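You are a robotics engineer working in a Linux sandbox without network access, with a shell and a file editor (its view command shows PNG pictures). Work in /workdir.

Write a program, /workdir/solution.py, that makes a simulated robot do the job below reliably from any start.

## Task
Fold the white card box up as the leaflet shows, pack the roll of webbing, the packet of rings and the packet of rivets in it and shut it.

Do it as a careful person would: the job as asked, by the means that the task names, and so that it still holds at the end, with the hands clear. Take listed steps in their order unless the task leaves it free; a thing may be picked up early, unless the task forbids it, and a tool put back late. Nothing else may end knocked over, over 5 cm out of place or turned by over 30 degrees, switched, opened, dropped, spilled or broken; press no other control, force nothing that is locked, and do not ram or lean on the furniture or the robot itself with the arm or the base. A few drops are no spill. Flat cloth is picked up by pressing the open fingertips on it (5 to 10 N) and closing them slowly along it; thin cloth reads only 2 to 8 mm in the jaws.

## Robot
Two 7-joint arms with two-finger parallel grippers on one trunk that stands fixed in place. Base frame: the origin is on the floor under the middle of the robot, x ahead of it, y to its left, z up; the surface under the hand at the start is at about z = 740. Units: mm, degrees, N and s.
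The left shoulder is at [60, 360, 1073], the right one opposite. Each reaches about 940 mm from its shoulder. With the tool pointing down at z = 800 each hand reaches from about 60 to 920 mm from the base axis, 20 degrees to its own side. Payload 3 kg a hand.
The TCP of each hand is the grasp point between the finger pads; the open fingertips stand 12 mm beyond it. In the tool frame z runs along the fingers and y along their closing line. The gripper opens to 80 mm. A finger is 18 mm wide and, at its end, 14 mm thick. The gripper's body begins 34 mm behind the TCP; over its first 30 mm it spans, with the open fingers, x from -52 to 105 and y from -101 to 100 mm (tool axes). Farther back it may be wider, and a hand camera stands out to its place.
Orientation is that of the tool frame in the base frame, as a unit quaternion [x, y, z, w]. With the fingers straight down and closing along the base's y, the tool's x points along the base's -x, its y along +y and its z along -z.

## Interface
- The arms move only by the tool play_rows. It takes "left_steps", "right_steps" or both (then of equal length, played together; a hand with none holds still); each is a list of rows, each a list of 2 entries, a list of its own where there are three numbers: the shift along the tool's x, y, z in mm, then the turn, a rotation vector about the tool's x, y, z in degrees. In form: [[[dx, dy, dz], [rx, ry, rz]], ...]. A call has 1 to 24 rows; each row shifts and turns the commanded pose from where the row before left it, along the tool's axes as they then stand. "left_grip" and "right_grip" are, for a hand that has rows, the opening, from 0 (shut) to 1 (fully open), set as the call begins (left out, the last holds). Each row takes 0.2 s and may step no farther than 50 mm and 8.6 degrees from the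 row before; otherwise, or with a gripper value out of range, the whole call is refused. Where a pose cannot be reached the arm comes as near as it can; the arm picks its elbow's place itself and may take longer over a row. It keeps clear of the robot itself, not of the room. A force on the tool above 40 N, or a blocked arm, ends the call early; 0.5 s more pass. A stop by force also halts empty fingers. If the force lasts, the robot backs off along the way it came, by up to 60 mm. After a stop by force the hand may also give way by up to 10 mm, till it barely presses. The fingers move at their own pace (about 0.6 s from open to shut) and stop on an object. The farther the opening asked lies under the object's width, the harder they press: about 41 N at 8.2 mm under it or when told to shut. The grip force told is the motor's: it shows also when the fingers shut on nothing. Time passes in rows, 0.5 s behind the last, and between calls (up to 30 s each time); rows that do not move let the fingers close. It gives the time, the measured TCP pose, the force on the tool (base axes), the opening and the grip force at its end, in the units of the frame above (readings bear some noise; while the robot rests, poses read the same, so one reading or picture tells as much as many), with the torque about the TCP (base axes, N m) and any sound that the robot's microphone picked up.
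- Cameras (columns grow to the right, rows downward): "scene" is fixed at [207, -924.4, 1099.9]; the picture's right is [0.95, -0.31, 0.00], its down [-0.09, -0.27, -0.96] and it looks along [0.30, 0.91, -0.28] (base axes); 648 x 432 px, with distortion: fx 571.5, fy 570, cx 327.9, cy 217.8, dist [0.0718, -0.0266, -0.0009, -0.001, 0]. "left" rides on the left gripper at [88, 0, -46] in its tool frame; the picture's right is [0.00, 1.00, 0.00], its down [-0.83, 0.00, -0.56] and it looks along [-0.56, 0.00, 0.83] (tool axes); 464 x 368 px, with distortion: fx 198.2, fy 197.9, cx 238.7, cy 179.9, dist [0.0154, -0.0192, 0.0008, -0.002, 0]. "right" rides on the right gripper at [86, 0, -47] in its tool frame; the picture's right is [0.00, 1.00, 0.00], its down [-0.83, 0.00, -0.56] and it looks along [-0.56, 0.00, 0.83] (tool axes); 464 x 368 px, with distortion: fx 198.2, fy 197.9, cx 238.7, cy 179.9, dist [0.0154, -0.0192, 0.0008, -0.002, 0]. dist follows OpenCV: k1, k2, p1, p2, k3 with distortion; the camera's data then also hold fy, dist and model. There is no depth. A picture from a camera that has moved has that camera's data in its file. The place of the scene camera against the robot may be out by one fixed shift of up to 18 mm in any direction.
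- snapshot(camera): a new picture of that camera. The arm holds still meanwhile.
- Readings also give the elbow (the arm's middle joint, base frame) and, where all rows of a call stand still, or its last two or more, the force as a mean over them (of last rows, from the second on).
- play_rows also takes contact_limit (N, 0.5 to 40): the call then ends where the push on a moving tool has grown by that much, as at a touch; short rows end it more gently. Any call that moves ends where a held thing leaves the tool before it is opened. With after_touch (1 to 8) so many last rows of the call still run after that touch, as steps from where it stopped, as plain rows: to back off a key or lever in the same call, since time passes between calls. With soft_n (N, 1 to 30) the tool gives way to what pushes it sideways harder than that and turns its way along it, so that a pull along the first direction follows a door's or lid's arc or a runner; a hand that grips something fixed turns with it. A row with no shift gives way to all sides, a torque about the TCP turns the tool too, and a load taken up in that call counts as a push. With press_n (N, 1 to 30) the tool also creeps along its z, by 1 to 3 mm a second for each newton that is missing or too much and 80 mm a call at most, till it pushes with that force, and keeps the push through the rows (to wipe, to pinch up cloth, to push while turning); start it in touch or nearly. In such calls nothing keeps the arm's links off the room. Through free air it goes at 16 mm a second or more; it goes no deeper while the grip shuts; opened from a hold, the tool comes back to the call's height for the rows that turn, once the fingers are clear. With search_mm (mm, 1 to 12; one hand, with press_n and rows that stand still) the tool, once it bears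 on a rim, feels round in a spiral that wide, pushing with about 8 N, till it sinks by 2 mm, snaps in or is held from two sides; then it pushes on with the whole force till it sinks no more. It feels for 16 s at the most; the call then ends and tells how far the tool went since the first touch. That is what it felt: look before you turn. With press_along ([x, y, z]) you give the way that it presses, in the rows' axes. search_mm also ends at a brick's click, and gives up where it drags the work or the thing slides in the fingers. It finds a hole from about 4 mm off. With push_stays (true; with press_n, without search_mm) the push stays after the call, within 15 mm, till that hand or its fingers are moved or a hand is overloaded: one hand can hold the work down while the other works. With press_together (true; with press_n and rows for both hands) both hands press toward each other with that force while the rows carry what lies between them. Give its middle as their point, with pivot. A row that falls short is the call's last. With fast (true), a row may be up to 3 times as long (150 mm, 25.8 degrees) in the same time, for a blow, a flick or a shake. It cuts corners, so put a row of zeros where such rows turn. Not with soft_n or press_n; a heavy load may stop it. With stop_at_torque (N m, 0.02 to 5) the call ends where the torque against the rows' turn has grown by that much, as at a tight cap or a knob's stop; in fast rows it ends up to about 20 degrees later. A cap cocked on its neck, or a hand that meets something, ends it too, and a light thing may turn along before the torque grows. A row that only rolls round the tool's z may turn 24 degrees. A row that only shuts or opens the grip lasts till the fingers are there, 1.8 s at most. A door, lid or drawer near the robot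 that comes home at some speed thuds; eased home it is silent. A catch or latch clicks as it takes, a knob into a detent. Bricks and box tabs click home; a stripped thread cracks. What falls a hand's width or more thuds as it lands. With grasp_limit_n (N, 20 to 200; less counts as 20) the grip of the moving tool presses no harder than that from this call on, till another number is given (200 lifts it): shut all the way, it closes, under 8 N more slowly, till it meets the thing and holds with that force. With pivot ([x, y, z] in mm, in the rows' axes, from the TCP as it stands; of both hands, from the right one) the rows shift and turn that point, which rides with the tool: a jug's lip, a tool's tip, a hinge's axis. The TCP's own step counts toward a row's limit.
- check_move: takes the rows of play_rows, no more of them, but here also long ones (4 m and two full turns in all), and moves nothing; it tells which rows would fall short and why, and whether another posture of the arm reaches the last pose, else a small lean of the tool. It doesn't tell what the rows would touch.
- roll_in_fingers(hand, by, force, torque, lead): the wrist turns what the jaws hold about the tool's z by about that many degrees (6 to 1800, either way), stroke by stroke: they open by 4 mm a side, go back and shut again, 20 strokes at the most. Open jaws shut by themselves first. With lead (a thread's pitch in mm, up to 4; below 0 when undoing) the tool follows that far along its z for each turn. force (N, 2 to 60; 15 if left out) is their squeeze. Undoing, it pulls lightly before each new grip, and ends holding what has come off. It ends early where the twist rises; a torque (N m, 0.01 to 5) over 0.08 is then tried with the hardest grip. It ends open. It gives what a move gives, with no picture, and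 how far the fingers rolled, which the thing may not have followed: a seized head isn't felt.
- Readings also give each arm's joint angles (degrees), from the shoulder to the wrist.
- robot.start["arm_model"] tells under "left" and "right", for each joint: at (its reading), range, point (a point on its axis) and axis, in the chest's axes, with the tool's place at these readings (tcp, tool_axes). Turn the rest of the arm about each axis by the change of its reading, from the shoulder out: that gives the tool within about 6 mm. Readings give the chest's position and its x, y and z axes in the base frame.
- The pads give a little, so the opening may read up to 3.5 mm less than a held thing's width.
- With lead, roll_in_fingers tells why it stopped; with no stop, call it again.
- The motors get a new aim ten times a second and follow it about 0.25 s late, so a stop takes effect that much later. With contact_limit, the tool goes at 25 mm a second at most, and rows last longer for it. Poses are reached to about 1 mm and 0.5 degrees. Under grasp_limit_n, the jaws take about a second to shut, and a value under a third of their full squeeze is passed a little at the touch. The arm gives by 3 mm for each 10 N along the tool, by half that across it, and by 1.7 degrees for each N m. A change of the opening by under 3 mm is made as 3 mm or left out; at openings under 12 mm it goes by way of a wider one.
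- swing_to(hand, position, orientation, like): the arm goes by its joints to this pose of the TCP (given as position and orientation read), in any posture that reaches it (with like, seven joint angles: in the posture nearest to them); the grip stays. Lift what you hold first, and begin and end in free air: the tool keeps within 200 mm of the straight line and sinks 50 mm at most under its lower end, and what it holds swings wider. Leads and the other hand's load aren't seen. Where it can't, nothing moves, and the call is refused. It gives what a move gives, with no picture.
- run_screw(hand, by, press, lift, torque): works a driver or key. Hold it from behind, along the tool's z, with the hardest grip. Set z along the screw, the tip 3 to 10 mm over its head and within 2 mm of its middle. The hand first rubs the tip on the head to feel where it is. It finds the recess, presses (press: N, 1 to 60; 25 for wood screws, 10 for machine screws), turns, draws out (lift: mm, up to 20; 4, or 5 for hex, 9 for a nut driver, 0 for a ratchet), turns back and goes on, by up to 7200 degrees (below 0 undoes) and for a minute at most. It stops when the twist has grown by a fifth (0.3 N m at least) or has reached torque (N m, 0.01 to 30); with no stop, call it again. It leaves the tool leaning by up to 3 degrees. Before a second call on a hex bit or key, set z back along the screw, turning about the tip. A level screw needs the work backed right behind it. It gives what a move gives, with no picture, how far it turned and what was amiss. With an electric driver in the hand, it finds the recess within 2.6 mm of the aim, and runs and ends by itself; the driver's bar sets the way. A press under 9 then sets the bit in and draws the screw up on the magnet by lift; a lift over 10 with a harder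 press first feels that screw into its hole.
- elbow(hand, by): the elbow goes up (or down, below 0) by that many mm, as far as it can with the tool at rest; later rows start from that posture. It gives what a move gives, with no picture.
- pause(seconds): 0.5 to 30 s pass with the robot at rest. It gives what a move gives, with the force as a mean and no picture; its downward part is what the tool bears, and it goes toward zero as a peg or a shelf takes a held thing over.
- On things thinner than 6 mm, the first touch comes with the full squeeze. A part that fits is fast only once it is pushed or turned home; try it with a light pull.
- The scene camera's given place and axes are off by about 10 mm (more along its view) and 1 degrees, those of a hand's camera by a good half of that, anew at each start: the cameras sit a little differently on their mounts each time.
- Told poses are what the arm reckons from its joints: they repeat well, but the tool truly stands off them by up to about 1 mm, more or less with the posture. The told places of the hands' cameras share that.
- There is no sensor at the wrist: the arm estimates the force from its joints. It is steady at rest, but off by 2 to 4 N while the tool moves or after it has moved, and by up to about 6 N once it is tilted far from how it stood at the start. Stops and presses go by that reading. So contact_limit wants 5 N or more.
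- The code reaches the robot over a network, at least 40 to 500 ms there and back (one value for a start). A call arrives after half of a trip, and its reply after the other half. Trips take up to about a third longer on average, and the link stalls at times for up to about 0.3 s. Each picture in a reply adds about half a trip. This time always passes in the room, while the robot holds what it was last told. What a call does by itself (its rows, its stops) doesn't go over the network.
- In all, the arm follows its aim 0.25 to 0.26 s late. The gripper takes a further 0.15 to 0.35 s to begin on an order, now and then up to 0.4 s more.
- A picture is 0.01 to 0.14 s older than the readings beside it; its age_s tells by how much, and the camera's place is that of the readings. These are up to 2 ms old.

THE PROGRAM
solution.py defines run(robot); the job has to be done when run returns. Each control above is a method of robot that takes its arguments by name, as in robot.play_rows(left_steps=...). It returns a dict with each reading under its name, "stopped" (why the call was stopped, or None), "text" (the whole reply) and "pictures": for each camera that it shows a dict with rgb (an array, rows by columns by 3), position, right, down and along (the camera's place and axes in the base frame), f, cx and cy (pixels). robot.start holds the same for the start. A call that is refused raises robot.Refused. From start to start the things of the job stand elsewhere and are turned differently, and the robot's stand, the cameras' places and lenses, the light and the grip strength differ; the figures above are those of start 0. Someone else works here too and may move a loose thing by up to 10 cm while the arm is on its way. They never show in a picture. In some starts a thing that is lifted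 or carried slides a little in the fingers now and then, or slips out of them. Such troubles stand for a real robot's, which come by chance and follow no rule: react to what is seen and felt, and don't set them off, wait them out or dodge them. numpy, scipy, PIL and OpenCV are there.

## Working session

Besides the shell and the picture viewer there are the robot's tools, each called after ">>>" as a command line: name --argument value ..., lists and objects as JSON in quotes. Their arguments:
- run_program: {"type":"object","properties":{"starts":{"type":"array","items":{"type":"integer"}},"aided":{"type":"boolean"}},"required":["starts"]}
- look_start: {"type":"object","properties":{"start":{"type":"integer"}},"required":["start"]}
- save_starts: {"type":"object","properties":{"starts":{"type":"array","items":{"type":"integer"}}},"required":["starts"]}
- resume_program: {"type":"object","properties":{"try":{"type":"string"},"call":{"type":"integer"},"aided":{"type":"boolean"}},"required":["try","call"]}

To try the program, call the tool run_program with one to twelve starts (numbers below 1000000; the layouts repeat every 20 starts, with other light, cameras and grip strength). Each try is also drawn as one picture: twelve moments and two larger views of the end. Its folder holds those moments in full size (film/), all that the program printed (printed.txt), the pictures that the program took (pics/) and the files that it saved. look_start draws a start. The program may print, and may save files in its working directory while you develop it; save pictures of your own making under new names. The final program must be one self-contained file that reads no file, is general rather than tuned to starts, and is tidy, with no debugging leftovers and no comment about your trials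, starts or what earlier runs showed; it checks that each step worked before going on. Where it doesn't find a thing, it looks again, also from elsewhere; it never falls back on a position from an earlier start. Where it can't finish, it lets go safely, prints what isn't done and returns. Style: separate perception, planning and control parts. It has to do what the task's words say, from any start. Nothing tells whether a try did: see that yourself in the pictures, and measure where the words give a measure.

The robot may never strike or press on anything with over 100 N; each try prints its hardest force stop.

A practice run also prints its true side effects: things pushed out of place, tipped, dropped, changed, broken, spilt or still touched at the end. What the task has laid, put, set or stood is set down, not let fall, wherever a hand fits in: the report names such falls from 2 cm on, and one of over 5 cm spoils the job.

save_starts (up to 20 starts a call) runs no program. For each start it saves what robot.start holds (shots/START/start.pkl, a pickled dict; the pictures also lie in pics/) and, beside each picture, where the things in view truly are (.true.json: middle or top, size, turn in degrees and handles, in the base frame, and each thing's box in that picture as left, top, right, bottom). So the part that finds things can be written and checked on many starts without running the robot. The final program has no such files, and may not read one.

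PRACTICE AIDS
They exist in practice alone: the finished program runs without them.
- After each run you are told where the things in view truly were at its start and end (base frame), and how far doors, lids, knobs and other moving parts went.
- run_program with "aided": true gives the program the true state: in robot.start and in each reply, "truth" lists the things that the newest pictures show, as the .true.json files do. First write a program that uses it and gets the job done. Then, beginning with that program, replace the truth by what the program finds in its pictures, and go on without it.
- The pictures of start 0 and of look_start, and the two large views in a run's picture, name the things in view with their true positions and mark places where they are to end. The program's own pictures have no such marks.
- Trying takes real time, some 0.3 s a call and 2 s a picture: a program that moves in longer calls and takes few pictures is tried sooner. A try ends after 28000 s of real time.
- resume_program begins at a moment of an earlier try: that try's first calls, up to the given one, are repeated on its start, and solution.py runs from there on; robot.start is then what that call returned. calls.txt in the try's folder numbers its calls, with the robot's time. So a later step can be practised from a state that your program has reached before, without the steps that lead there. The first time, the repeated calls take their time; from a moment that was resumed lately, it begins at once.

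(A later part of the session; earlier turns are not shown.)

```bash
cd /workdir && cat src/a_base.py src/b_model.py
```

```text
"""Fold a card mailer box, pack three things in it and shut it.

Everything is reckoned in the work frame: the base frame with z counted from the table, mirrored
when needed so that the lid lies on the side of the hand called LEFT.  A hand's pose is the vector
[x, y, z, turn, lean_x, lean_y]: the TCP, the bearing of the tool's x (the camera's side) and the
lean of the hand's back.  Units are mm, degrees and N.
"""
import re
from dataclasses import dataclass, field, replace

import cv2
import numpy as np
from scipy import ndimage
from scipy.optimize import least_squares
from scipy.spatial.transform import Rotation

# ======================================================================================
# Geometry
# ======================================================================================

LEFT, RIGHT = "left", "right"
HANDS = (LEFT, RIGHT)
TABLE_Z = 740.0
TIP = np.array([0.0, 0.0, 12.0])
FINGER_WIDTH, FINGER_THICKNESS, WIDE_OPEN = 18.0, 14.0, 80.0
SHOULDER = {LEFT: np.array([60.0, 360.0]), RIGHT: np.array([60.0, -360.0])}
SHOULDER_HEIGHT, WRIST_BEHIND_TCP = 333.0, 207.0
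LEAST_TURN = {LEFT: -80.0, RIGHT: 80.0}


def sin(degrees):
    return np.sin(np.radians(degrees))


def cos(degrees):
    return np.cos(np.radians(degrees))


def heading(degrees):
    return np.array([cos(degrees), sin(degrees)])


def bearing(vector):
    return np.degrees(np.arctan2(vector[1], vector[0]))


def unit(vector):
    return np.asarray(vector, float) / np.linalg.norm(vector)


def wrap(degrees, period=360.0):
    return (degrees + period / 2) % period - period / 2


def rotation(vector):
    return Rotation.from_rotvec(np.radians(vector)).as_matrix()


def attitude(pose):
    """The tool's axes, as columns, at a pose."""
    turn, lean_x, lean_y = pose[3:]
    return rotation([-lean_y, lean_x, 0]) @ rotation([0, 0, turn - 180]) @ np.diag([-1.0, 1, -1])


def tool_point(pose, point=TIP):
    return pose[:3] + attitude(pose) @ point


def shifted(pose, shift):
    return pose + np.r_[shift, 0, 0, 0]


def at_height(pose, z):
    return np.r_[pose[:2], z, pose[3:]]


def densify(ways, mm, degrees):
    """Cut ways of equal length, each beginning where its hand stands, into short steps that keep pace."""
    moments = np.swapaxes(ways, 0, 1)
    poses = []
    for start, step in zip(moments, np.diff(moments, axis=0)):
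        size = max(np.linalg.norm(step[:, :3], axis=1).max() / mm, 1.05 * np.linalg.norm(step[:, 3:], axis=1).max() / degrees)
        count = max(1, int(np.ceil(size - 1e-6)))
        poses += [start + step * k / count for k in range(1, count + 1)]
    return np.swapaxes(poses, 0, 1)


def other(hand):
    return LEFT if hand == RIGHT else RIGHT


def turn_for(hand, direction):
    """The wrist turn that gives this bearing within the hand's range."""
    return LEAST_TURN[hand] + (direction - LEAST_TURN[hand]) % 360


@dataclass(frozen=True)
class Frame:
    """A place on or over the table and a turn about the vertical."""
    x: float = 0.0
    y: float = 0.0
    yaw: float = 0.0
    z: float = 0.0

    @property
    def origin(self):
        return np.array([self.x, self.y, self.z])

    @property
    def axes(self):
        return rotation([0, 0, self.yaw])

    def to_work(self, points):
        points = np.asarray(points, float)
        n = points.shape[-1]
        return points @ self.axes[:n, :n].T + self.origin[:n]

    def to_local(self, points):
        points = np.asarray(points, float)
        n = points.shape[-1]
        return (points - self.origin[:n]) @ self.axes[:n, :n]

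    def distance(self, frame):
        return np.linalg.norm(self.origin - frame.origin)

    def carry(self, inner):
        """A frame that is given within this one, in work coordinates."""
        x, y, z = self.to_work(inner.origin)
        return Frame(x, y, self.yaw + inner.yaw, z)

    def pose(self, place, turn, lean=(0, 0), point=TIP):
        """The hand's pose that puts a point of the tool at a place, all given in this frame."""
        pose = np.r_[0, 0, 0, turn + self.yaw, self.axes[:2, :2] @ np.asarray(lean, float)]
        pose[:3] = self.to_work(place) - attitude(pose) @ np.asarray(point, float)
        return pose


class Trouble(Exception):
    """A step did not go as planned; it may be tried again after a new look."""


class GiveUp(Exception):
    """The job cannot be finished."""


# ======================================================================================
# The box and the things to pack
# ======================================================================================
# The box's own frame has its origin under the middle of the base and y toward the lid; +x is the
# side far from the robot.  A crease's angle is 0 while flat and 90 in the finished box.

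CARD = 2.8
FAR, NEAR = 1, -1
WALL_DEPTH, RIM_DEPTH, INNER_DEPTH, LID_DEPTH, TUCK_DEPTH = 51.0, 7.0, 50.0, 163.0, 42.5
SIDE_HINGE, EAR_HINGE, WING_HINGE = 91.5, 83.2, 87.0
FRONT_HINGE, BACK_HINGE = -86.6, 86.6
RIM_HINGE = FRONT_HINGE - WALL_DEPTH
INNER_HINGE = RIM_HINGE - RIM_DEPTH
LID_HINGE = BACK_HINGE + WALL_DEPTH
FLAP_HINGE = LID_HINGE + LID_DEPTH
WALL_TOP, DOUBLE_WALL = 54.0, 9.5
SHUT = {"back wall": 88.0, "lid": 92.0, "flap": 88.0}


def part(sign, name):
    return ("far " if sign == FAR else "near ") + name


@dataclass(frozen=True)
class Panel:
    parent: str
    hinge: tuple
    axis: tuple
    outline: list


def cut_pattern():
    def whole(half):
        return half + [(-x, y) for x, y in reversed(half)]

    def strip(parent, hinge, end, root_width, end_width):
        return Panel(parent, (0, hinge), (np.sign(end - hinge), 0), whole([(root_width, hinge), (end_width, end)]))

    panels = {
        "base": strip("", FRONT_HINGE, BACK_HINGE, SIDE_HINGE, SIDE_HINGE),
        "front wall": strip("base", FRONT_HINGE, RIM_HINGE, 93, 93),
        "rim": strip("front wall", RIM_HINGE, INNER_HINGE, 90, 90),
        "inner wall": strip("rim", INNER_HINGE, INNER_HINGE - INNER_DEPTH, 88.3, 85.8),
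        "back wall": strip("base", BACK_HINGE, LID_HINGE, 92, 92),
        "lid": strip("back wall", LID_HINGE, FLAP_HINGE, WING_HINGE, WING_HINGE),
        "flap": strip("lid", FLAP_HINGE, FLAP_HINGE + TUCK_DEPTH, 81.5, 70.2),
    }
    for sign in (FAR, NEAR):
        side = part(sign, "side")
        for name, parent, hinge, axis, outline in (
            ("side", "base", (sign * SIDE_HINGE, 0), (0, -sign),
             [(SIDE_HINGE, -83.2), (142.6, -83.2), (142.6, 83.2), (SIDE_HINGE, 83.2)]),
            ("front ear", side, (0, -EAR_HINGE), (-1, 0),
             [(94, -144.3), (131, -144.3), (140.6, -124.6), (140.6, -83.2), (94, -83.2)]),
            ("back ear", side, (0, EAR_HINGE), (1, 0),
             [(94, 83.2), (140.6, 83.2), (140.6, 120.4), (131, 140.6), (94, 140.6)]),
            ("wing", "lid", (sign * WING_HINGE, 0), (0, -sign),
             [(87, 143.4), (104, 150), (118, 167.4), (129.6, 191.4), (129.6, 276.4), (87, 293.4)]),
            ("tab", "inner wall", (0, 0), (1, 0), [(33, -197.5), (67, -197.5), (67, -194.6), (33, -194.6)]),
        ):
            panels[part(sign, name)] = Panel(parent, hinge, axis, [(sign * x, y) for x, y in outline])
    return panels


PANELS = cut_pattern()


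@dataclass(frozen=True)
class Box:
    """Where the box lies and how far each crease is folded."""
    frame: Frame
    angles: dict = field(default_factory=dict)

    def angle(self, name):
        return self.angles.get(name, 0.0)

    def bent(self, angles):
        return Box(self.frame, {**self.angles, **angles})

    def placements(self):
        """For each panel the turn and shift that take flat-card points into the work frame."""
        placed = {"": (self.frame.axes, self.frame.origin)}
        for name, panel in PANELS.items():
            turn, shift = placed[panel.parent]
            if self.angle(name):
                fold = rotation(np.r_[panel.axis, 0] * self.angle(name))
                hinge = np.r_[panel.hinge, CARD / 2]
                turn, shift = turn @ fold, turn @ (hinge - fold @ hinge) + shift
            placed[name] = turn, shift
        return placed

    def slabs(self):
        """For each panel the corners of its two faces."""
        placed = self.placements()
        return {name: np.array([[(x, y, z) for x, y in panel.outline] for z in (0, CARD)]) @ placed[name][0].T
                + placed[name][1] for name, panel in PANELS.items()}


@dataclass(frozen=True)
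class Goods:
    """A thing to pack: its size, its colour against the table's wood and its berth in the box."""
    name: str
    length: float
    width: float
    height: float
    round: bool
    hue: tuple
    berth: Frame

    @property
    def radius(self):
        return np.linalg.norm(self.corners()[:, :2], axis=1).max()

    def corners(self):
        if self.round:
            ring = [(self.length / 2 * cos(a), self.width / 2 * sin(a)) for a in range(0, 360, 15)]
        else:
            ring = [(a * self.length / 2, b * self.width / 2) for a, b in ((1, 1), (-1, 1), (-1, -1), (1, -1))]
        return np.array([(x, y, z) for z in (0, self.height) for x, y in ring])


GOODS = (
    Goods("roll of webbing", 52, 52, 20, True, (0.65, 0.26), Frame(-40, -9)),
    Goods("packet of rings", 80, 46, 20, False, (-0.6, 0.0), Frame(0, 52)),
    Goods("packet of rivets", 62, 40, 20, False, (0.08, -0.83), Frame(38, -22)),
)
```

```bash
cd /workdir && cat src/c_percept.py
```

```text
# ======================================================================================
# Perception
# ======================================================================================

USUAL_WOOD = np.array([0.23, -0.33, 4.7])
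CARD_HUE = np.array([-0.2, 0.3])
SHADOW = -0.45


class View:
    """A hand camera's picture, freed of lens distortion, with the camera placed in the work frame.

    `mount` holds the camera's shift (mm) and turn (degrees) against its told place, in its own
    axes, and how far bright things bloom in its pictures (pixels).
    """

    def __init__(self, picture, hand_pose, gap, mirror, mount):
        flip = np.array([1.0, mirror, 1.0])
        self.told_place = (np.asarray(picture["position"]) - [0, 0, TABLE_Z]) * flip
        self.told_axes = np.array([picture[k] for k in ("right", "down", "along")]).T * flip[:, None]
        self.mount = mount
        self.hand_pose = hand_pose
        self.focus = np.array([picture["f"], picture.get("fy", picture["f"])])
        self.centre = np.array([picture["cx"], picture["cy"]])
        lens = np.array([[self.focus[0], 0, self.centre[0]], [0, self.focus[1], self.centre[1]], [0, 0, 1]])
        self.shape = picture["rgb"].shape[:2]
        maps = cv2.initUndistortRectifyMap(lens, np.asarray(picture.get("dist", np.zeros(5)), float), None, lens,
                                           self.shape[::-1], cv2.CV_32FC1)
        self.rgb = cv2.remap(picture["rgb"].astype(np.float32), *maps, cv2.INTER_CUBIC).clip(0, 255)
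        inside = cv2.remap(np.ones(self.shape, np.uint8), *maps, cv2.INTER_NEAREST)
        inside = cv2.erode(inside, np.ones((7, 7), np.uint8), borderValue=0)
        self.usable = (inside > 0) & ~self._own_hand(hand_pose, gap)
        self._colours()

    def _own_hand(self, pose, gap):
        half = gap / 2
        pieces = [[(x, s * y, z) for x in (-10, 10) for y, z in ((half - 2, 13), (half + 15, 13), (half - 2, -34), (half + 29, -34))]
                  for s in (-1, 1)]
        pieces.append([(x, y, -34) for x in (-30, 33) for y in (-100, 100)])
        mask = np.zeros(self.shape, np.uint8)
        for piece in pieces:
            pixels = self.project(pose[:3] + np.array(piece) @ attitude(pose).T)
            cv2.fillConvexPoly(mask, cv2.convexHull(pixels.round().astype(np.int32)), 1)
        return cv2.dilate(mask, np.ones((31, 31), np.uint8)) > 0

    def _colours(self):
        """Hue and brightness against the table's wood, which takes out the camera's colour cast."""
        red, green, blue = np.log(cv2.GaussianBlur(self.rgb, (0, 0), 0.7) + 4).transpose(2, 0, 1)
        colour = np.dstack([red - green, blue - green, green])
        woody = self.usable & (abs(colour[..., 0] - 0.25) < 0.15) & (abs(colour[..., 1] + 0.38) < 0.17) & (green > 3.8)
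        colour -= np.median(colour[woody], axis=0) if woody.sum() > 1000 else USUAL_WOOD
        self.hue, self.light = colour[..., :2], colour[..., 2]
        toward_card = self.hue @ CARD_HUE / (CARD_HUE @ CARD_HUE)
        off_line = np.linalg.norm(self.hue - toward_card.clip(0, 1.3)[..., None] * CARD_HUE, axis=2)
        self.card = toward_card.clip(0, 1) * (off_line < 0.15) * (self.light > SHADOW)
        self.wood = (np.linalg.norm(self.hue / [0.09, 0.14], axis=2) < 1) & (self.light > -0.9)

    def mirror(self):
        self.told_place = self.told_place * [1, -1, 1]
        self.told_axes = self.told_axes * [[1], [-1], [1]]

    def camera(self, mount=None):
        mount = self.mount if mount is None else mount
        return self.told_place + self.told_axes @ mount[:3], self.told_axes @ rotation(mount[3:6])

    def project(self, points, mount=None):
        place, axes = self.camera(mount)
        local = (np.asarray(points, float) - place) @ axes
        return local[..., :2] / np.maximum(local[..., 2:], 5.0) * self.focus + self.centre

    def rays(self, pixels):
        return np.c_[(np.asarray(pixels, float) - self.centre) / self.focus, np.ones(len(pixels))] @ self.camera()[1].T

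    def on_plane(self, pixels, z):
        place, rays = self.camera()[0], self.rays(pixels)
        return place + rays * ((z - place[2]) / np.minimum(rays[:, 2], -0.05))[:, None]

    def cover(self, slabs):
        """Which pixels the given convex slabs hide."""
        mask = np.zeros(self.shape, np.uint8)
        for corners in slabs:
            pixels = self.project(corners.reshape(-1, 3)).clip(-2e4, 2e4)
            cv2.fillConvexPoly(mask, cv2.convexHull((pixels * 16).round().astype(np.int32)), 1, shift=4)
        return mask


def sample(image, pixels, order=1):
    return ndimage.map_coordinates(image, [pixels[..., 1], pixels[..., 0]], order=order,
                                   output=np.float32 if order else None)


def edge_points(outline, spacing=5.0):
    """Points along the edges of a panel's two faces, and the edges' directions there."""
    points, tangents = [], []
    corners = np.array(outline, float)
    for a, b in zip(corners, np.roll(corners, -1, axis=0)):
        length = np.linalg.norm(b - a)
        for along in np.arange(3.0, length - 2.0, spacing):
            for z in (0.0, CARD):
                points.append([*(a + (b - a) * along / length), z])
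                tangents.append([*(b - a) / length, 0.0])
    return np.array(points), np.array(tangents)


EDGES = {name: edge_points(panel.outline) for name, panel in PANELS.items()}
EDGE_PANEL = np.concatenate([[name] * len(points) for name, (points, _) in EDGES.items()])


def bounding_planes(name):
    """The outward normals and offsets of a flat panel's surfaces, and which are white: cut edges are brown."""
    corners = np.array(PANELS[name].outline, float)
    middles = (corners + np.roll(corners, -1, axis=0)) / 2
    normals = np.array([unit(side[::-1] * [1, -1]) for side in middles - corners])
    normals *= np.sign(((middles - corners.mean(axis=0)) * normals).sum(axis=1))[:, None]
    creased = [any(cv2.pointPolygonTest(np.float32(panel.outline), tuple(middle), True) > -0.3
                   for neighbour, panel in PANELS.items() if neighbour != name and "tab" not in neighbour) for middle in middles]
    return (np.vstack([np.c_[normals, np.zeros(len(normals))], [0, 0, -1], [0, 0, 1]]),
            np.r_[(middles * normals).sum(axis=1), 0, CARD], np.array(creased + [True, True]))


PLANES = {name: bounding_planes(name) for name in PANELS}


def shows_white(view, box, pixels):
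    """Whether the rays through these pixels meet a white surface of the box first."""
    place, rays, placed = view.camera()[0], view.rays(pixels), box.placements()
    nearest, white = np.full(len(rays), np.inf), np.zeros(len(rays), bool)
    for name, (normals, offsets, colours) in PLANES.items():
        turn, shift = placed[name]
        normals = normals @ turn.T
        slope = normals @ rays.T + 1e-12
        reach = (offsets + normals @ (shift - place))[:, None] / slope
        entries = np.where(slope < 0, reach, -np.inf)
        entry = entries.max(axis=0)
        hit = (entry < np.where(slope > 0, reach, np.inf).min(axis=0)) & (entry < nearest)
        nearest[hit], white[hit] = entry[hit], colours[entries[:, hit].argmax(axis=0)]
    return white


def placed_edges(box):
    placed = box.placements()
    points = np.vstack([EDGES[name][0] @ placed[name][0].T + placed[name][1] for name in PANELS])
    tangents = np.vstack([EDGES[name][1] @ placed[name][0].T for name in PANELS])
    return points, tangents


@dataclass
class Matches:
    """Points of the box's outline in a view, and where the picture has that outline."""
    view: View
    index: np.ndarray
    normals: np.ndarray
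    found: np.ndarray
    expected: int

    def errors(self, points, mount):
        return ((self.view.project(points[self.index], mount) - self.found) * self.normals).sum(axis=1) + mount[6]


def match_outline(view, box, reach, panels=PANELS):
    """Look, within `reach` pixels, for the places where the white of these panels should end."""
    index = np.flatnonzero(np.isin(EDGE_PANEL, list(panels)))
    points, tangents = (values[index] for values in placed_edges(box))
    pixels = view.project(points)
    along = view.project(points + tangents) - pixels
    size = np.linalg.norm(along, axis=1)
    normals = along[:, ::-1] * [1, -1] / np.maximum(size, 1e-6)[:, None]
    white = np.array([shows_white(view, box, pixels + distance * normals) for distance in (-2.2, -1.2, -0.3, 0.3, 1.2, 2.2)])
    backward = white[3]
    normals[backward] *= -1
    white[:, backward] = white[::-1, backward]
    keep = white[:3].all(axis=0) & ~white[3:5].any(axis=0) & (size > 0.15)
    for distance in (-reach, reach):
        keep &= sample(view.usable, pixels + distance * normals, 0)
    index, pixels, normals = index[keep], pixels[keep], normals[keep]

    steps = np.arange(-reach - 1.0, reach + 1.01, 0.5)
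    profile = sample(view.rgb[..., 2], pixels[:, None] + steps[:, None] * normals[:, None])
    drop = profile[:, :-3] - profile[:, 3:]
    best = drop[:, 1:-1].argmax(axis=1) + 1
    rows = np.arange(len(index))
    before, peak, after = (drop[rows, best + k] for k in (-1, 0, 1))
    offset = steps[best] + 0.75 + 0.25 * (after - before) / np.maximum(2 * peak - before - after, 1e-3)
    good = (peak > 0.14 * profile[rows, best]) & (peak >= before) & (peak >= after)
    good &= sample(view.card, pixels + (offset - 2.5)[:, None] * normals) > 0.4
    found = pixels + offset[:, None] * normals
    lit = sample(view.light, pixels - 2.5 * normals) > SHADOW
    return Matches(view, index[good], normals[good], found[good], int((lit | good).sum()))


def fit_box(views, box, creases=(), panels=PANELS, mounts=(), reaches=(6, 3, 2)):
    """Fit the box's place, the named creases and the given camera mounts to its outline.

    The mounts are changed in place.  Gives the box and the share of its outline that agrees.
    """
    def unpack(values):
        fitted = Box(Frame(*values[:3]), {**box.angles, **dict(zip(creases, values[3:]))})
        return fitted, {id(m): v for m, v in zip(mounts, values[3 + len(creases):].reshape(-1, 7))}

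    def errors(values):
        fitted, trial = unpack(values)
        points = placed_edges(fitted)[0]
        return np.concatenate([m.errors(points, trial.get(id(m.view.mount), m.view.mount)) for m in matches])

    values = np.r_[box.frame.x, box.frame.y, box.frame.yaw, [box.angle(c) for c in creases], np.ravel(mounts)]
    prior = np.r_[values[:3 + len(creases)], np.zeros(7 * len(mounts))]
    spread = np.r_[20, 20, 10, [10] * len(creases), [6, 6, 6, 0.6, 0.6, 0.6, 0.3] * len(mounts)]
    for reach in reaches:
        matches = [match_outline(view, unpack(values)[0], reach, panels) for view in views]
        if sum(len(m.index) for m in matches) < 20:
            return box, 0.0

        def cost(trial, scale=reach / 4):
            error = errors(trial)
            return np.r_[np.sign(error) * scale * np.sqrt(np.log1p((error / scale) ** 2)), (trial - prior) / spread]

        values = least_squares(cost, values, x_scale=spread, max_nfev=12).x
        for mount in mounts:
            mount[:] = unpack(values)[1][id(mount)]
    return unpack(values)[0], float((abs(errors(values)) < 1.0).sum() / sum(m.expected for m in matches))


class TableMap:
    """The table from above in square cells: where card, bare wood and other things were seen."""
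    CELL = 4.0
    LOW, HIGH = np.array([60.0, -800.0]), np.array([1160.0, 800.0])

    def __init__(self, views):
        xs, ys = (np.arange(a, b, self.CELL) for a, b in zip(self.LOW, self.HIGH))
        self.points = np.stack(np.meshgrid(xs, ys, [0.0], indexing="ij"), axis=-1)[:, :, 0]
        seen, card = np.zeros((2, len(xs), len(ys)), np.float32)
        self.wood = np.zeros(seen.shape, bool)
        for view in views:
            pixels = view.project(self.points)
            usable = sample(view.usable, pixels, 0)
            seen += usable
            card += usable * sample(view.card, pixels)
            self.wood |= usable & sample(view.wood, pixels, 0)
        self.seen = seen > 0
        self.card = card / np.maximum(seen, 1)

    def cells(self, points):
        """Columns and rows, as OpenCV counts them, of points on the table."""
        return ((np.asarray(points)[..., :2] - self.LOW) / self.CELL)[..., ::-1]

    def footprint(self, bodies):
        mask = np.zeros(self.wood.shape, np.uint8)
        for corners in bodies:
            cells = self.cells(np.reshape(corners, (-1, np.shape(corners)[-1])))
            cv2.fillConvexPoly(mask, cv2.convexHull((cells * 16).round().astype(np.int32)), 1, shift=4)
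        return mask > 0


def find_box(views, angles=None, yaws=range(0, 360, 4)):
    """Search the whole table for the box; its place is then good to about a centimetre."""
    table = TableMap(views)
    half = 90
    evidence = np.pad((table.card - 0.5) * table.seen, half).astype(np.float32)
    best = (-np.inf, None)
    for yaw in yaws:
        shape = np.zeros((2 * half + 1, 2 * half + 1), np.uint8)
        for corners in Box(Frame(0, 0, yaw), angles or {}).slabs().values():
            cells = corners.reshape(-1, 3)[:, 1::-1] / table.CELL + half
            cv2.fillConvexPoly(shape, cv2.convexHull(cells.round().astype(np.int32)), 1)
        rim = cv2.dilate(shape, np.ones((9, 9), np.uint8)) - shape
        score = cv2.matchTemplate(evidence, (shape / shape.sum() - rim / rim.sum()).astype(np.float32), cv2.TM_CCORR)
        cell = np.unravel_index(score.argmax(), score.shape)
        best = max(best, (score[cell], Frame(*table.points[cell][:2], wrap(yaw))), key=lambda pair: pair[0])
    return Box(best[1], angles or {}) if best[0] > 0.5 else None


def family(names):
    """The named panels and all that hang on them."""
    found = list(names)
    for name, panel in PANELS.items():
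        if panel.parent in found and name not in found:
            found.append(name)
    return found


def best_guess(view, box, guesses):
    """The box with that set of crease angles which best explains both the white area and the cut edges."""
    evidence = (view.card - 0.5) * view.usable

    def score(bent):
        edges = match_outline(view, bent, 2, family(guesses[0]))
        return (evidence * view.cover(bent.slabs().values())).sum() + 3 * len(edges.index) - edges.expected

    return max((box.bent(guess) for guess in guesses), key=score)


def track_box(view, box, unknowns):
    """The box, followed from where it was last known, or None.  Each unknown lists guesses at some creases' angles."""
    changed = list({name: None for guesses in unknowns for name in guesses[0]})
    steady = [name for name in PANELS if name not in family(changed)]
    fitted, agreed = fit_box([view], box, panels=steady, reaches=(10, 5, 3))
    if agreed < 0.5:
        found = find_box([view], box.angles, box.frame.yaw + np.arange(-48, 49, 4))
        if found:
            fitted, agreed = fit_box([view], found, panels=steady, reaches=(14, 8, 5, 3))
    if agreed < 0.5:
        return None
    for guesses in unknowns:
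        fitted = best_guess(view, fitted, guesses)
    return fit_box([view], fitted, creases=changed, reaches=(4, 2))[0]


def fit_shut(view, box):
    """The box as it lies, if the view shows it with its lid down; shutting may have pushed it forward."""
    shut = box.bent(SHUT)
    fitted, agreed = max((fit_box([view], replace(shut, frame=shut.frame.carry(Frame(0, shift))), reaches=(4, 2))
                          for shift in range(-20, 6, 5)), key=lambda fit: fit[1])
    note('fit_shut', agreed)
    return fitted if agreed > 0.6 else None


@dataclass(frozen=True)
class Sighting:
    """One of the goods as it lies: `goods` has the size it shows that way up."""
    goods: Goods
    frame: Frame
    misfit: float

    def corners(self):
        return self.frame.to_work(self.goods.corners())


def ways_up(goods):
    on_edge = replace(goods, width=goods.height, height=goods.width, round=False)
    return (goods, on_edge) if goods.round else (goods, on_edge, replace(on_edge, length=goods.width, height=goods.length))


def colour_masks(view, goods):
    """The pixels of the thing's colour, and these with the ones that glare has washed out."""
    hue = np.array(goods.hue)
    strength = view.hue @ hue / (hue @ hue)
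    off_hue = np.linalg.norm(view.hue - strength[..., None] * hue, axis=2)
    greenish = hue[0] < 0
    lit = view.light > (-1.0 if greenish else -1.8)
    colour = lit & (strength > (0.55 if greenish else 0.3)) & (off_hue < 0.3)
    across = CARD_HUE[::-1] * [1, -1]
    return [colour, colour | (lit & (view.hue @ across / (hue @ across) > 0.15))]


def rides_along(goods, before, after):
    """Whether the thing between the fingers has kept its place in the picture while the hand moved."""
    near = before.cover([before.hand_pose[:3] + goods.corners() * [1.6, 1.6, 3] - [0, 0, 40]]) > 0
    first, second = (colour_masks(view, goods)[0] & near for view in (before, after))
    note('rides', round((first & second).sum() / max(1, (first | second).sum()), 2), first.sum())
    return (first & second).sum() > 0.72 * max(200, (first | second).sum())


def coloured_patches(view, goods):
    """Whole patches of the thing's colour, with the white label on them."""
    masks = colour_masks(view, goods)
    colour = masks[0]
    if not goods.round:
        _, labels, stats, _ = cv2.connectedComponentsWithStats((view.card > 0.45).astype(np.uint8), connectivity=4)
        label_size = 1.4 * goods.length * view.focus[0] / (view.camera()[0][2] - goods.height)
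        masks[0] = colour | (stats[:, 2:4].max(axis=1) < label_size)[labels]
    border = cv2.dilate((~view.usable).astype(np.uint8), np.ones((3, 3), np.uint8)) > 0
    for mask in masks:
        mask = cv2.morphologyEx((mask & view.usable).astype(np.uint8), cv2.MORPH_CLOSE, np.ones((5, 5), np.uint8))
        _, labels, stats, _ = cv2.connectedComponentsWithStats(mask)
        for label in np.flatnonzero((stats[:, 4] > 60) & (stats[:, 4] < 25000)):
            patch = labels == label
            if (patch & border).sum() <= 3 and colour[patch].mean() > 0.06:
                yield patch


def find_goods(view, goods, floor=0.0):
    """The patch of the thing's colour that has its shape, or None."""
    directions = np.array([(cos(a), sin(a)) for a in range(0, 360, 10)])
    best = None
    for patch in coloured_patches(view, goods):
        hull = cv2.convexHull(np.argwhere(patch)[:, ::-1].astype(np.float32))[:, 0]
        outline = view.on_plane(hull, floor + goods.height)[:, :2]
        if not 0.6 * goods.length < np.linalg.norm(np.ptp(outline, axis=0)) < 3 * goods.length:
            continue
        reach = (hull @ directions.T).max(axis=0)
        scale = np.linalg.norm(view.camera()[0] - np.r_[outline.mean(axis=0), floor]) / view.focus[0]
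        for rank, shape in enumerate(ways_up(goods)):
            def errors(values):
                corners = Frame(*values[:3]).to_work(shape.corners()) + [0, 0, floor]
                return np.r_[(view.project(corners) @ directions.T).max(axis=0) + values[3] - reach, values[3]]

            for yaw in (0,) if shape.round else (0, 60, 120):
                fit = least_squares(errors, [*outline.mean(axis=0), yaw, 0], loss="soft_l1", max_nfev=20)
                misfit = np.sqrt(np.mean(fit.fun ** 2)) * scale + (0.8 if rank else 0.0)
                if misfit < 1.5 + scale and (best is None or misfit < best.misfit):
                    best = Sighting(shape, Frame(*fit.x[:3]), misfit)
    return best
```

```bash
cd /workdir && cat src/d_plan.py
```

```text
# ======================================================================================
# Planning: where to work
# ======================================================================================

TRAVEL_HEIGHT, LID_HEADROOM = 110.0, 260.0
VIEW_HEIGHT, CLOSE_VIEW_HEIGHT = 250.0, 140.0
SURVEY_XS = (430, 630, 330, 530)
WORK_Y, WORK_YAW = -105.0, -10.0
LEAST_REACH, EASY_REACH, MOST_REACH = 285.0, 350.0, 790.0


def rectangle(x, y):
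    return np.array([(x[0], y[0]), (x[1], y[0]), (x[1], y[1]), (x[0], y[1])], float)


# In the box's frame: where card or fingers come down to the table, and where the hands' bodies pass.
FINGER_ZONE = (rectangle((-180, 180), (-170, 300)), rectangle((-95, 95), (-205, 350)), rectangle((-22, 22), (-300, 385)))
HAND_ZONE = (rectangle((-250, 175), (-200, 330)), rectangle((-110, 110), (-350, 450)))
NEAR_SIDE_ZONE = rectangle((-260, 150), (-140, 140))
BLANK_OUTLINE = np.vstack([panel.outline for panel in PANELS.values()])


def rim_points(polygon, spacing=12.0):
    return np.vstack([np.linspace(a, b, int(np.linalg.norm(b - a) / spacing) + 2)
                      for a, b in zip(polygon, np.roll(polygon, -1, axis=0))])


class Site:
    """The free room on the table, from the first pictures: whatever is not wood, blank or goods is in the way."""

    def __init__(self, views, box, sightings):
        self.map = TableMap(views)
        wood = ndimage.binary_opening(self.map.wood, np.ones((3, 3)))
        labels, _ = ndimage.label(ndimage.binary_dilation(wood, iterations=3))
        wood &= labels == np.bincount(labels[wood]).argmax()
        seen = self.map.points[wood][:, :2]
        table = self.map.footprint([np.vstack([seen, seen + [600, 0]])])
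        movable = self.grown([c for c in box.slabs().values()], 12) | self.grown([s.corners() for s in sightings], 28)
        clutter = ndimage.binary_erosion(table, iterations=3, border_value=1) & ~self.map.wood & ~movable
        clutter = ndimage.binary_opening(clutter, np.ones((3, 3)))
        self._room = self.signed_distance(clutter)
        self._support = -self.signed_distance(table)

    def signed_distance(self, mask):
        if not mask.any():
            return np.full(mask.shape, 1e3)
        return self.map.CELL * (ndimage.distance_transform_edt(~mask) - ndimage.distance_transform_edt(mask))

    def grown(self, bodies, margin):
        return self.signed_distance(self.map.footprint(bodies)) < margin

    def _value(self, image, points):
        cells = self.map.cells(points)
        return ndimage.map_coordinates(image, [cells[..., 1], cells[..., 0]], order=1, mode="nearest")

    def room(self, points):
        """Distance to the nearest thing that must stay where it is."""
        return self._value(self._room, points)

    def support(self, points):
        """Distance in from the table's edge."""
        return self._value(self._support, points)

    def distance_to(self, bodies, points):
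        return self._value(self.signed_distance(self.map.footprint(bodies)), points)


def reach(hand, frame, spot):
    return np.linalg.norm(frame.to_work(spot) - SHOULDER[hand])


@dataclass(frozen=True, eq=False)
class Station:
    """What a kind of work asks of the box's place: more room for the hands, and spots that one of them must reach."""
    zones: tuple
    spots: tuple


FAR_TRAY_WORK = Station((rectangle((0, 252), (-90, 90)), rectangle((0, 205), (-200, 200))), ((LEFT, (120, 80)), (RIGHT, (0, -205))))
FAR_WING_WORK = Station((rectangle((0, 240), (170, 250)),), ((RIGHT, (152, 220)),))
NEAR_WORK = Station((), ((LEFT, (-150, 245)), (RIGHT, (-137, -66)), (RIGHT, (0, -250)), (RIGHT, (100, 195))))


def choose_stations(site):
    """For each kind of work a place with the base on the table, room for the hands and an easy reach; one for all if it will do."""
    body = rectangle((-SIDE_HINGE, SIDE_HINGE), (FRONT_HINGE, FLAP_HINGE))
    frames = [Frame(x, WORK_Y + dy, WORK_YAW + turn) for x in range(340, 720, 5) for dy in (15, 0, -15, -60, -90, -120)
              for turn in (-5, 0, 5)]

    def best(station, favourite):
        hands = np.vstack([rim_points(zone) for zone in HAND_ZONE + station.zones])

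        def cost(frame):
            room = site.room(frame.to_work(hands)).min()
            support = site.support(frame.to_work(body)).min()
            reaches = np.array([reach(hand, frame, spot) for hand, spot in station.spots])
            strain = (0.3 * (EASY_REACH - reaches).clip(0) + (LEAST_REACH - reaches).clip(0) + 5 * (reaches - MOST_REACH).clip(0)).sum()
            return (max(0, 12 - room) ** 2 + 0.5 * max(0, 30 - room) + 0.2 * max(0, 20 - support) ** 2 + 0.3 * max(0, 70 - support)
                    + strain + 0.1 * abs(frame.x - 480) + 0.5 * abs(frame.y - WORK_Y) + 3 * abs(frame.yaw - WORK_YAW)
                    - 25 * (frame == favourite))

        return min(frames, key=cost)

    near = best(NEAR_WORK, None)
    return {NEAR_WORK: near, FAR_TRAY_WORK: best(FAR_TRAY_WORK, near), FAR_WING_WORK: best(FAR_WING_WORK, near)}


def first_crease(frame):
    """The near side, with the hands' parts chosen so that the arms do not cross."""
    return NEAR_SIDE.swapped() if frame.yaw > 0 else NEAR_SIDE


def choose_first_place(site, start):
    """The nearest place at which both hands can fold the blank's near side without turning it."""
    crease = first_crease(start)

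    def cost(frame):
        room = min(site.room(frame.to_work(rim_points(NEAR_SIDE_ZONE))).min(), site.room(frame.to_work(BLANK_OUTLINE)).min() + 10)
        support = site.support(frame.to_work([(-135, -15), (-135, 15)])).min()
        cramp = LEAST_REACH + 15 - reach(crease.hand, frame, (-165, 50 * outward(crease.hand)))
        shortfall = max(0, 15 - room) + max(0, -support) + max(0, cramp) + max(0, abs(frame.y) - 115) + max(0, frame.x - 700)
        return 5 * shortfall + abs(start.to_local(frame.origin)).sum()

    return min((start.carry(Frame(dx, dy)) for dx in range(-100, 101, 10) for dy in range(-250, 251, 10)), key=cost)


def plan_slide(site, start, goal):
    """The blank's places on the way to the goal, bowed toward the robot where it would brush something."""
    def way(bow):
        return [Frame(start.x + t * (goal.x - start.x) - bow * sin(180 * t), start.y + t * (goal.y - start.y),
                      start.yaw + t * (goal.yaw - start.yaw)) for t in np.linspace(0, 1, 9)]

    def room(frames):
        return min(site.room(frame.to_work(BLANK_OUTLINE)).min() for frame in frames[1:])

    return max((way(bow) for bow in (0, 15, 30, 45)), key=lambda frames: min(room(frames), 15))


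def needed_ground(frames, stations):
    """What must be free of loose things for moving the blank along these places and for folding it."""
    return ([frame.to_work(BLANK_OUTLINE) for frame in frames] + [frames[-1].to_work(rectangle((-180, 0), (-70, 70)))]
            + [place.to_work(zone) for place in stations for zone in FINGER_ZONE])


def in_the_way(site, sighting, ground):
    return site.distance_to(ground, rim_points(sighting.corners()[:, :2])).min() < 8


def hand_for(place):
    return LEFT if place.y > 0 else RIGHT


def choose_parking(site, sighting, ground, neighbours):
    """The nearest spot that is out of the way and leaves room for the hand."""
    spots = site.map.points[::2, ::2].reshape(-1, 3)
    radius = sighting.goods.radius
    shortfall = (np.maximum(0, radius + 25 - site.distance_to(ground, spots))
                 + np.maximum(0, radius + 45 - site.distance_to(neighbours, spots))
                 + np.maximum(0, 125 - site.room(spots)) * 0.5 + np.maximum(0, radius + 25 - site.room(spots))
                 + np.maximum(0, radius + 15 - site.support(spots))
                 + np.maximum(0, np.linalg.norm(spots[:, :2] - SHOULDER[hand_for(sighting.frame)], axis=1) - 680)
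                 + np.maximum(0, 290 - spots[:, 0]))
    return spots[np.argmin(20 * shortfall + np.linalg.norm(spots - sighting.frame.origin, axis=1))]


def within_walls(box, place):
    return bool((abs(box.frame.to_local(place[:2])) < [SIDE_HINGE, BACK_HINGE]).all())


def well_packed(box, sighting):
    """Whether the thing lies in the box, under the lid's height and clear of where the flap and the wings go."""
    x, y, z = box.frame.to_local(sighting.corners()).T
    return abs(x).max() < 82 and y.min() > -69 and y.max() < 86 and z.max() < 47


# ======================================================================================
# Planning: poses and paths of the hands
# ======================================================================================

def outward(hand):
    return 1 if hand == LEFT else -1


def uncramped(hand, pose):
    """The pose, leant away from the shoulder about the fingertips where the elbow cannot fold far enough."""
    wrist = tool_point(pose, np.array([0, 0, -WRIST_BEHIND_TCP]))
    away = wrist[:2] - SHOULDER[hand]
    lack = 95 + np.sqrt(max(0, 188 ** 2 - (wrist[2] - SHOULDER_HEIGHT) ** 2)) - np.linalg.norm(away)
    leant = pose + np.r_[0, 0, 0, 0, np.degrees(max(0, lack) / (WRIST_BEHIND_TCP + TIP[2])) * unit(away)]
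    return shifted(leant, tool_point(pose) - tool_point(leant))


def view_pose(place, turn, height, lean=18.0):
    """The pose whose camera stands over a place and looks nearly straight down."""
    direction = heading(turn)
    return Frame().pose(np.r_[np.asarray(place)[:2] - 72 * direction, height], turn, -lean * direction)


def rest_pose(hand):
    return Frame().pose([480, 360 * outward(hand), 200], 180)


def pressing(hand, pose, depth):
    """The aim that presses down from a pose with some 2.4 N for each millimetre of depth.

    The arm gives aslant, along the line to its shoulder; aiming the same way keeps the tips from skidding.
    """
    return shifted(pose, depth * np.r_[0.28 * unit(SHOULDER[hand] - pose[:2]), -1])


@dataclass(frozen=True)
class Prop:
    """Fingertips that hold the card down, in the box's frame; `edge` is the line across the tips that bears."""
    place: tuple
    turn: float
    lean: tuple = (0, 0)
    gap: float = 70.0
    edge: float = 0.0
    level: float = CARD
    depth: float = 7.5
    brace: tuple = (0, 0)
    elbow_drop: float = 0.0

    def over(self, frame, height):
        return frame.pose([*self.place, self.level + height], self.turn, self.lean, TIP + [self.edge, 0, 0])

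    def aim(self, hand, frame):
        return pressing(hand, shifted(self.over(frame, 0.2), frame.axes @ [*self.brace, 0]), self.depth)


@dataclass(frozen=True)
class Push:
    """The open fingers' sides push the flat blank by an edge, along the one of its axes on which the goal lies farther."""
    start: Frame
    goal: Frame

    @property
    def shift(self):
        x, y, _ = self.start.to_local(self.goal.origin)
        return np.array([x, 0.0] if abs(x) > abs(y) else [0.0, y])

    @property
    def contact(self):
        """The middle between the fingers as they meet the edge, in the box's frame."""
        direction = unit(self.shift)
        edge = BLANK_OUTLINE[np.argmin(BLANK_OUTLINE @ direction)] @ direction
        return (edge - FINGER_WIDTH / 2) * direction + [0, 30 * abs(direction[0])]

    @property
    def hand(self):
        return hand_for(self.start.carry(Frame(*(self.contact + self.shift / 2))))

    def places(self):
        return [self.start.carry(Frame(*(t * self.shift))) for t in np.linspace(0, 1, 5)]

    def pose(self, along, z):
        turn = 180 if self.shift[0] else 180 - 90 * outward(self.hand)
        return self.start.pose([*(self.contact + along * unit(self.shift)), z], turn)

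    def fingers(self):
        """The ground on which they come down."""
        pose = self.pose(-10, 0)
        return Frame(*pose[:2], pose[3]).to_work(rectangle((-12, 12), (-60, 60)))


def wall_grip(hand, frame):
    """The fingers astride the near side wall."""
    return frame.pose([-SIDE_HINGE - 1, 0, 28], 180 - 90 * outward(hand))


def grasp_height(goods):
    """How far over its underside the fingertips take a thing; the palm has to stay over its top."""
    return max(9.0, goods.height - 34)


def finger_spots(frame, goods, opening):
    """Outlines of the two fingers beside a thing that is held across its width."""
    return [frame.to_work(rectangle((-10, 10), (s * opening / 2, s * (opening / 2 + 20)))) for s in (-1, 1)]


def plan_grasp(site, hand, sighting, obstacles):
    """The wrist's turn for taking a thing across its width with the fingers clear of its neighbours."""
    opening = min(WIDE_OPEN, sighting.goods.width + 24)
    yaws = range(0, 360, 15) if sighting.goods.round else (sighting.frame.yaw, sighting.frame.yaw + 180)

    def cost(turn):
        frame = replace(sighting.frame, yaw=turn)
        fingers = np.vstack(finger_spots(frame, sighting.goods, opening))
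        body = frame.to_work([(0, -101), (0, 101), (105, 0)])
        return (10 * max(0, 8 - min(site.distance_to(obstacles, fingers).min(), site.room(fingers).min()))
                + max(0, 10 - site.room(body).min()) + 0.1 * abs(turn - 180 + 30 * outward(hand)))

    return min((turn_for(hand, yaw) for yaw in yaws), key=cost), opening


def plan_carry(site, start, goal, obstacles, radius):
    """The way from over one pose to over another: low above the bare table, high above things, and on the robot's side."""
    corner = (start + goal) / 2
    corner[0] = min(start[0], goal[0])
    way = densify([[start, corner, goal]], 15, 8)[0]
    near = np.minimum(site.distance_to(obstacles, way), site.room(way)) < radius + 12
    lifts = ndimage.maximum_filter1d(np.where(near, WALL_TOP + 12, 15), 3)
    return [shifted(pose, [0, 0, lift]) for pose, lift in zip([start, *way], [lifts[0], *lifts])]


# ======================================================================================
# Planning: the folds
# ======================================================================================
# Card springs back to some 0.6 of the angle that it was bent to, so each crease is bent far over.

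@dataclass(frozen=True)
class Crease:
    """How a flat panel is raised.  `hinge` lies in the box's frame, with x out over the panel."""
    name: str
    hand: str
    hinge: Frame
    depth: float
    holder: Prop
    bite_turn: float = -90.0
    bite_to: float = 57.0
    stroke_at: float = 0.0
    stroke_lean: float = 0.0
    peak: float = 0.0
    dwell: float = 0.0
    rest: tuple = (0.0, 0.0)

    def swapped(self):
        """The mirror image of this fold, in which the hands change parts."""
        (x, y), hinge = self.holder.place, self.hinge
        return replace(self, hand=other(self.hand), hinge=Frame(hinge.x, -hinge.y, 360 - hinge.yaw),
                       holder=replace(self.holder, place=(x, -y), turn=360 - self.holder.turn),
                       bite_turn=-self.bite_turn, stroke_at=-self.stroke_at, stroke_lean=-self.stroke_lean)


def lateral_crease(sign, name, hinge, depth, holder_y, stroke_at, peak, dwell, rest):
    """A panel on the far or near side; the hands lean apart so that the forearms pass each other."""
    far = sign == FAR
    holder = Prop((-42 * sign, holder_y), 180 if far else 360, (-16 * sign, 0), brace=(1.3 * sign, 0), edge=9,
                  elbow_drop=0 if far else 20)
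    return Crease(part(sign, name), RIGHT if far else LEFT, Frame(sign * hinge[0], hinge[1], 360 if far else 180), depth,
                  holder, stroke_at=stroke_at, stroke_lean=-12, peak=peak, dwell=dwell, rest=rest)


FAR_SIDE, NEAR_SIDE = (lateral_crease(sign, "side", (SIDE_HINGE, -12 * sign), 51.1, 30 * sign, -38, 166, 20, (81, 100))
                       for sign in (FAR, NEAR))
FAR_WING, NEAR_WING = (lateral_crease(sign, "wing", (WING_HINGE, 230 - 10 * sign), 42.6, 218 + 23 * sign, -14, 167, 0, (86, 100))
                       for sign in (FAR, NEAR))
FLAP = Crease("flap", LEFT, Frame(0, FLAP_HINGE, 90), TUCK_DEPTH, Prop((0, 165), 270), bite_turn=90, peak=148, rest=(72, 85))
INNER_WALL = Crease("inner wall", RIGHT, Frame(0, -141, 270), 53.6, Prop((0, 121), 90, (0, 10), edge=9), bite_to=68)
BITE, BITE_GIVE, BITE_BELOW = 7.0, 1.2, 15.0


def bite_pose(crease, hinge, reach, z):
    """The shut fingers' back toward the hinge, with its lowest edge at this reach and height."""
    return hinge.pose([reach, 0, z], crease.bite_turn, (-3, 0), [0, -FINGER_THICKNESS * sin(crease.bite_turn), TIP[2]])


def plan_bite(crease, hinge):
    """Friction on its edge lifts the flat panel while the finger aims along an arc inside that edge."""
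    radius, top = crease.depth - BITE, crease.bite_to
    arc = [bite_pose(crease, hinge, *(radius * heading(a) + 0.5 * heading(a - 90) + [-BITE_GIVE, CARD / 2]))
           for a in np.arange(3, top + 1, 3)]
    clear = crease.depth * sin(top) + 8
    return arc, [bite_pose(crease, hinge, reach, clear) for reach in (crease.depth * cos(top) + 3, crease.depth + 8)]


def plan_stroke(crease, hinge, angle, peak):
    """The fingers' side gets behind the raised panel and lays it over.  Gives the way in, over and out."""
    def pose(reach, z, lean=0.0):
        aside = crease.stroke_lean * np.clip((z - 3) / 25, 0, 1)
        return hinge.pose([reach, crease.stroke_at, z], 0, (lean, aside), [-FINGER_WIDTH / 2, 0, TIP[2]])

    depth, first = crease.depth + 0.5, np.clip(angle - 15, 25, 70)

    def height(a):
        return max(3, CARD / 2 + depth * sin(a) - np.interp(a, [25, 50, 90], [19, 16, 11]))

    way_in = [pose(depth * cos(first) + 13, z) for z in (depth + 12, height(first))]
    over = [pose(depth * cos(first) + 3, height(first))]
    over += [pose((depth - 2) * cos(a) + CARD / 2 * sin(a), height(a)) for a in np.arange(first, 90, 5)]
    over += [pose(*((depth - 11) * heading(a) + CARD / 2 * heading(a - 90) + [0, CARD / 2]), min(8, (a - 90) / 4))
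             for a in [*np.arange(90, peak, 5), peak, peak, peak]]
    return way_in, over, over[-3::-3][1:5] + [pose(depth / 2, depth + 10)]


FRONT, BACK = -1, 1
EAR_HAND = {FRONT: RIGHT, BACK: LEFT}
EAR_HOLDER = {FRONT: Prop((0, 190), 90, (0, 12), edge=9), BACK: Prop((0, -165), 270, (0, -12), edge=9)}
EAR_PEAK, EAR_REST = 171.0, 84.0


def ear_name(sign, end):
    return part(sign, "front ear" if end == FRONT else "back ear")


def plan_ear(frame, sign, end):
    """One finger of the open hand sweeps the ear in and goes back with it as it springs.  Gives the way in and the sweep."""
    hinge = np.array([sign * (SIDE_HINGE + 1), end * EAR_HINGE])

    def pose(angle, z=6.5):
        def along(a):
            return np.array([-sign * sin(a), end * cos(a)])

        wrist = np.clip(angle, 0, 90)
        standoff = CARD / 2 + FINGER_WIDTH / 2 * cos(angle - wrist) + FINGER_THICKNESS / 2 * abs(sin(angle - wrist))
        finger = hinge + 40 * along(angle) + standoff * along(angle - 90)
        place = finger - (WIDE_OPEN + FINGER_THICKNESS) / 2 * along(wrist)
        return frame.pose([*place, z], 180 - 90 * end + sign * end * (wrist - 90))

    aside = frame.axes @ [16 * sign, 0, 0]
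    way_in = [shifted(pose(-30, TRAVEL_HEIGHT), aside), shifted(pose(-30), aside), pose(-30)]
    sweep = [*np.arange(-20, 0, 10), *np.arange(0, 91, 7.5), *np.arange(100, EAR_PEAK, 8), *[EAR_PEAK] * 3,
             *np.arange(EAR_PEAK - 10, 82, -8)]
    return way_in, [pose(a) for a in sweep] + [pose(82), pose(82, 80)]


FRONT_CREASES = ("front wall", "rim", "inner wall")
FRONT_STATES = ((0, 0, 0), (0, 3, 10), (0, 5, 23), (0, 50, 5), (8, 8, 35), (22, 9, 38), (38, 10, 45), (48, 12, 62), (52, 25, 72),
                (52, 40, 74), (90, 80, 100))


class FrontRoll:
    """Rolling the inner wall over the ears with one finger, the other finger staying outside the front wall."""
    GAP = 56.0
    # The opening, how far inside the wall the inner pad stands, and its height.
    PINCH = ((46, 19, 46), (36, 19.5, 43), (27, 20, 40), (21, 19.6, 37), (16, 14.6, 33), (11, 9.6, 31), (5, 7.1, 29))

    def __init__(self, inner_hinge):
        self.frame = inner_hinge.carry(Frame(INNER_WALL.hinge.y - FRONT_HINGE))

    def pose(self, place, gap, thickness=0.0):
        return self.frame.pose([place[0], 0, place[1]], -90, point=[0, gap / 2 + thickness, TIP[2]])

    @staticmethod
    def on_inner_wall(front, total, along):
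        """A point on its outer face when the front wall and the inner wall stand at these angles to the table."""
        rim = front + np.interp(total - front, [0, 45, 65, 115, 140], [0, 10, 16, 18, 28])
        return (WALL_DEPTH * heading(front) + RIM_DEPTH * heading(rim) + along * heading(total)
                + CARD / 2 * heading(total - 90) + [0, CARD / 2])

    def raising(self):
        edge = WALL_DEPTH + RIM_DEPTH + INNER_DEPTH
        places = [(edge + 10, 70), (edge + 10, 3), (edge - 3, 3)]
        places += [self.on_inner_wall(*stage) + [4.3, -14]
                   for stage in ((0, 30, 46.5), (0, 42, 46.5), (4, 56, 46.5), (14, 74, 50), (28, 92, 50))]
        return [self.pose(place, self.GAP, FINGER_THICKNESS) for place in places]

    def rolling(self):
        by_back = [self.pose(self.on_inner_wall(front, total, 37), self.GAP, FINGER_THICKNESS)
                   for front, total in ((42, 108), (53, 128), (63, 148), (70, 166), (75, 180))]
        return by_back + [self.pose(self.on_inner_wall(front, total, 24), self.GAP) for front, total in ((79, 195), (83, 210))]

    def catching(self):
        """For a wall that has sprung back half way: down on the inner wall, and in with both walls."""
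        return [self.pose(place, self.GAP) for place in ((8, 100), (8, 68), (6, 52), (-10, 47), (-22, 45))]

    def straddling(self):
        """For a wall that stands but has not latched."""
        return [self.pose((-22, z), self.GAP) for z in (100, 68, 46)]

    def pinching(self):
        return [(self.pose((-inside, z), max(gap, 8.5)), gap) for gap, inside, z in self.PINCH]

    def astride(self, depth):
        """The fingers on both sides of the double wall, and the palm aimed `depth` under its rim."""
        return pressing(RIGHT, self.frame.pose([-4.5, 0, 12], -90), depth)

    def centre(self, lag):
        """Give in to the wall's sideways push, which only adds to the friction on the pads."""
        off = (lag @ self.frame.axes)[0]
        self.frame = self.frame.carry(Frame(0.7 * off if abs(off) > 1 else 0.0))


LID_CREASES = ("back wall", "lid")
LID_STATES = ((0, 0), (6, 0), (12, 0), (18, 1), (24, 3), (30, 8), (40, 18), (47, 30), (50, 42), (56, 52), (68, 62), (80, 72), (87, 82))
RIM_HOLDER = Prop((0, -88), 270, (0, -35), gap=76, edge=5, level=50.5, depth=5.5)


class LidWay:
    """One hand lifts the lid by its flap, gets behind it and lays it over; the other tucks the flap in."""
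    LIFT = 57.0
    # Back wall, lid, how far from the lid's crease the finger bears, and the finger's lean.
    RAISING = ((50, 32, 140, 30), (55, 38, 100, 30), (72, 38, 90, 20), (88, 38, 89, 12), (91, 45, 89, 12), (91, 52, 89, 12))

    def __init__(self, box):
        self.frame = box.frame
        self.angles = [box.angle(name) for name in LID_CREASES]
        self.slope = bearing(self.on_lid(*self.angles, LID_DEPTH) - [BACK_HINGE, CARD / 2])

    @staticmethod
    def on_lid(back, lid, along, out=0.0):
        total = back + lid
        return WALL_DEPTH * heading(back) + along * heading(total) + out * heading(total - 90) + [BACK_HINGE, CARD / 2]

    def flap_grip(self, angle, reach=17.0):
        direction = 88 + 0.85 * angle
        return self.frame.pose([0, *(self.on_lid(angle, 0, LID_DEPTH) + reach * heading(direction))], 180, (0, 90 - direction))

    def finger(self, place, lean):
        return self.frame.pose([0, *place], 90, (0, lean), TIP - [FINGER_WIDTH / 2, 0, 0])

    def pushing(self, back, lid, along, lean=12):
        heel = FINGER_WIDTH * max(0, sin(back + lid + lean - 180))
        return self.finger(self.on_lid(back, lid, along, CARD / 2 + heel), lean)

    def raising(self):
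        """From behind the lid as it stands, till it leans over the box."""
        def under_edge(back, lid, along=LID_DEPTH):
            return self.finger(self.on_lid(back, lid, along) - 20 * heading(60), 30)

        now = min(self.slope, 45)
        way = [under_edge(now - 2, 0, 190), under_edge(now - 2, 0, 172), under_edge(now + 1, 0, 160)]
        way += [under_edge(back, lid) for back, lid in ((22, 4), (32, 12), (40, 22)) if back + lid > now + 8]
        return way + [self.pushing(*stage) for stage in self.RAISING]

    def lowering(self, start, end):
        return [self.pushing(90, lid, 89) for lid in np.linspace(start, end, 6)[1:]]

    def tucking(self, y):
        """The leading edges of the open fingertips, a little over the rim."""
        return self.frame.pose([0, y, 70], 270, (0, -30), TIP - [FINGER_WIDTH / 2, 0, 0])
```

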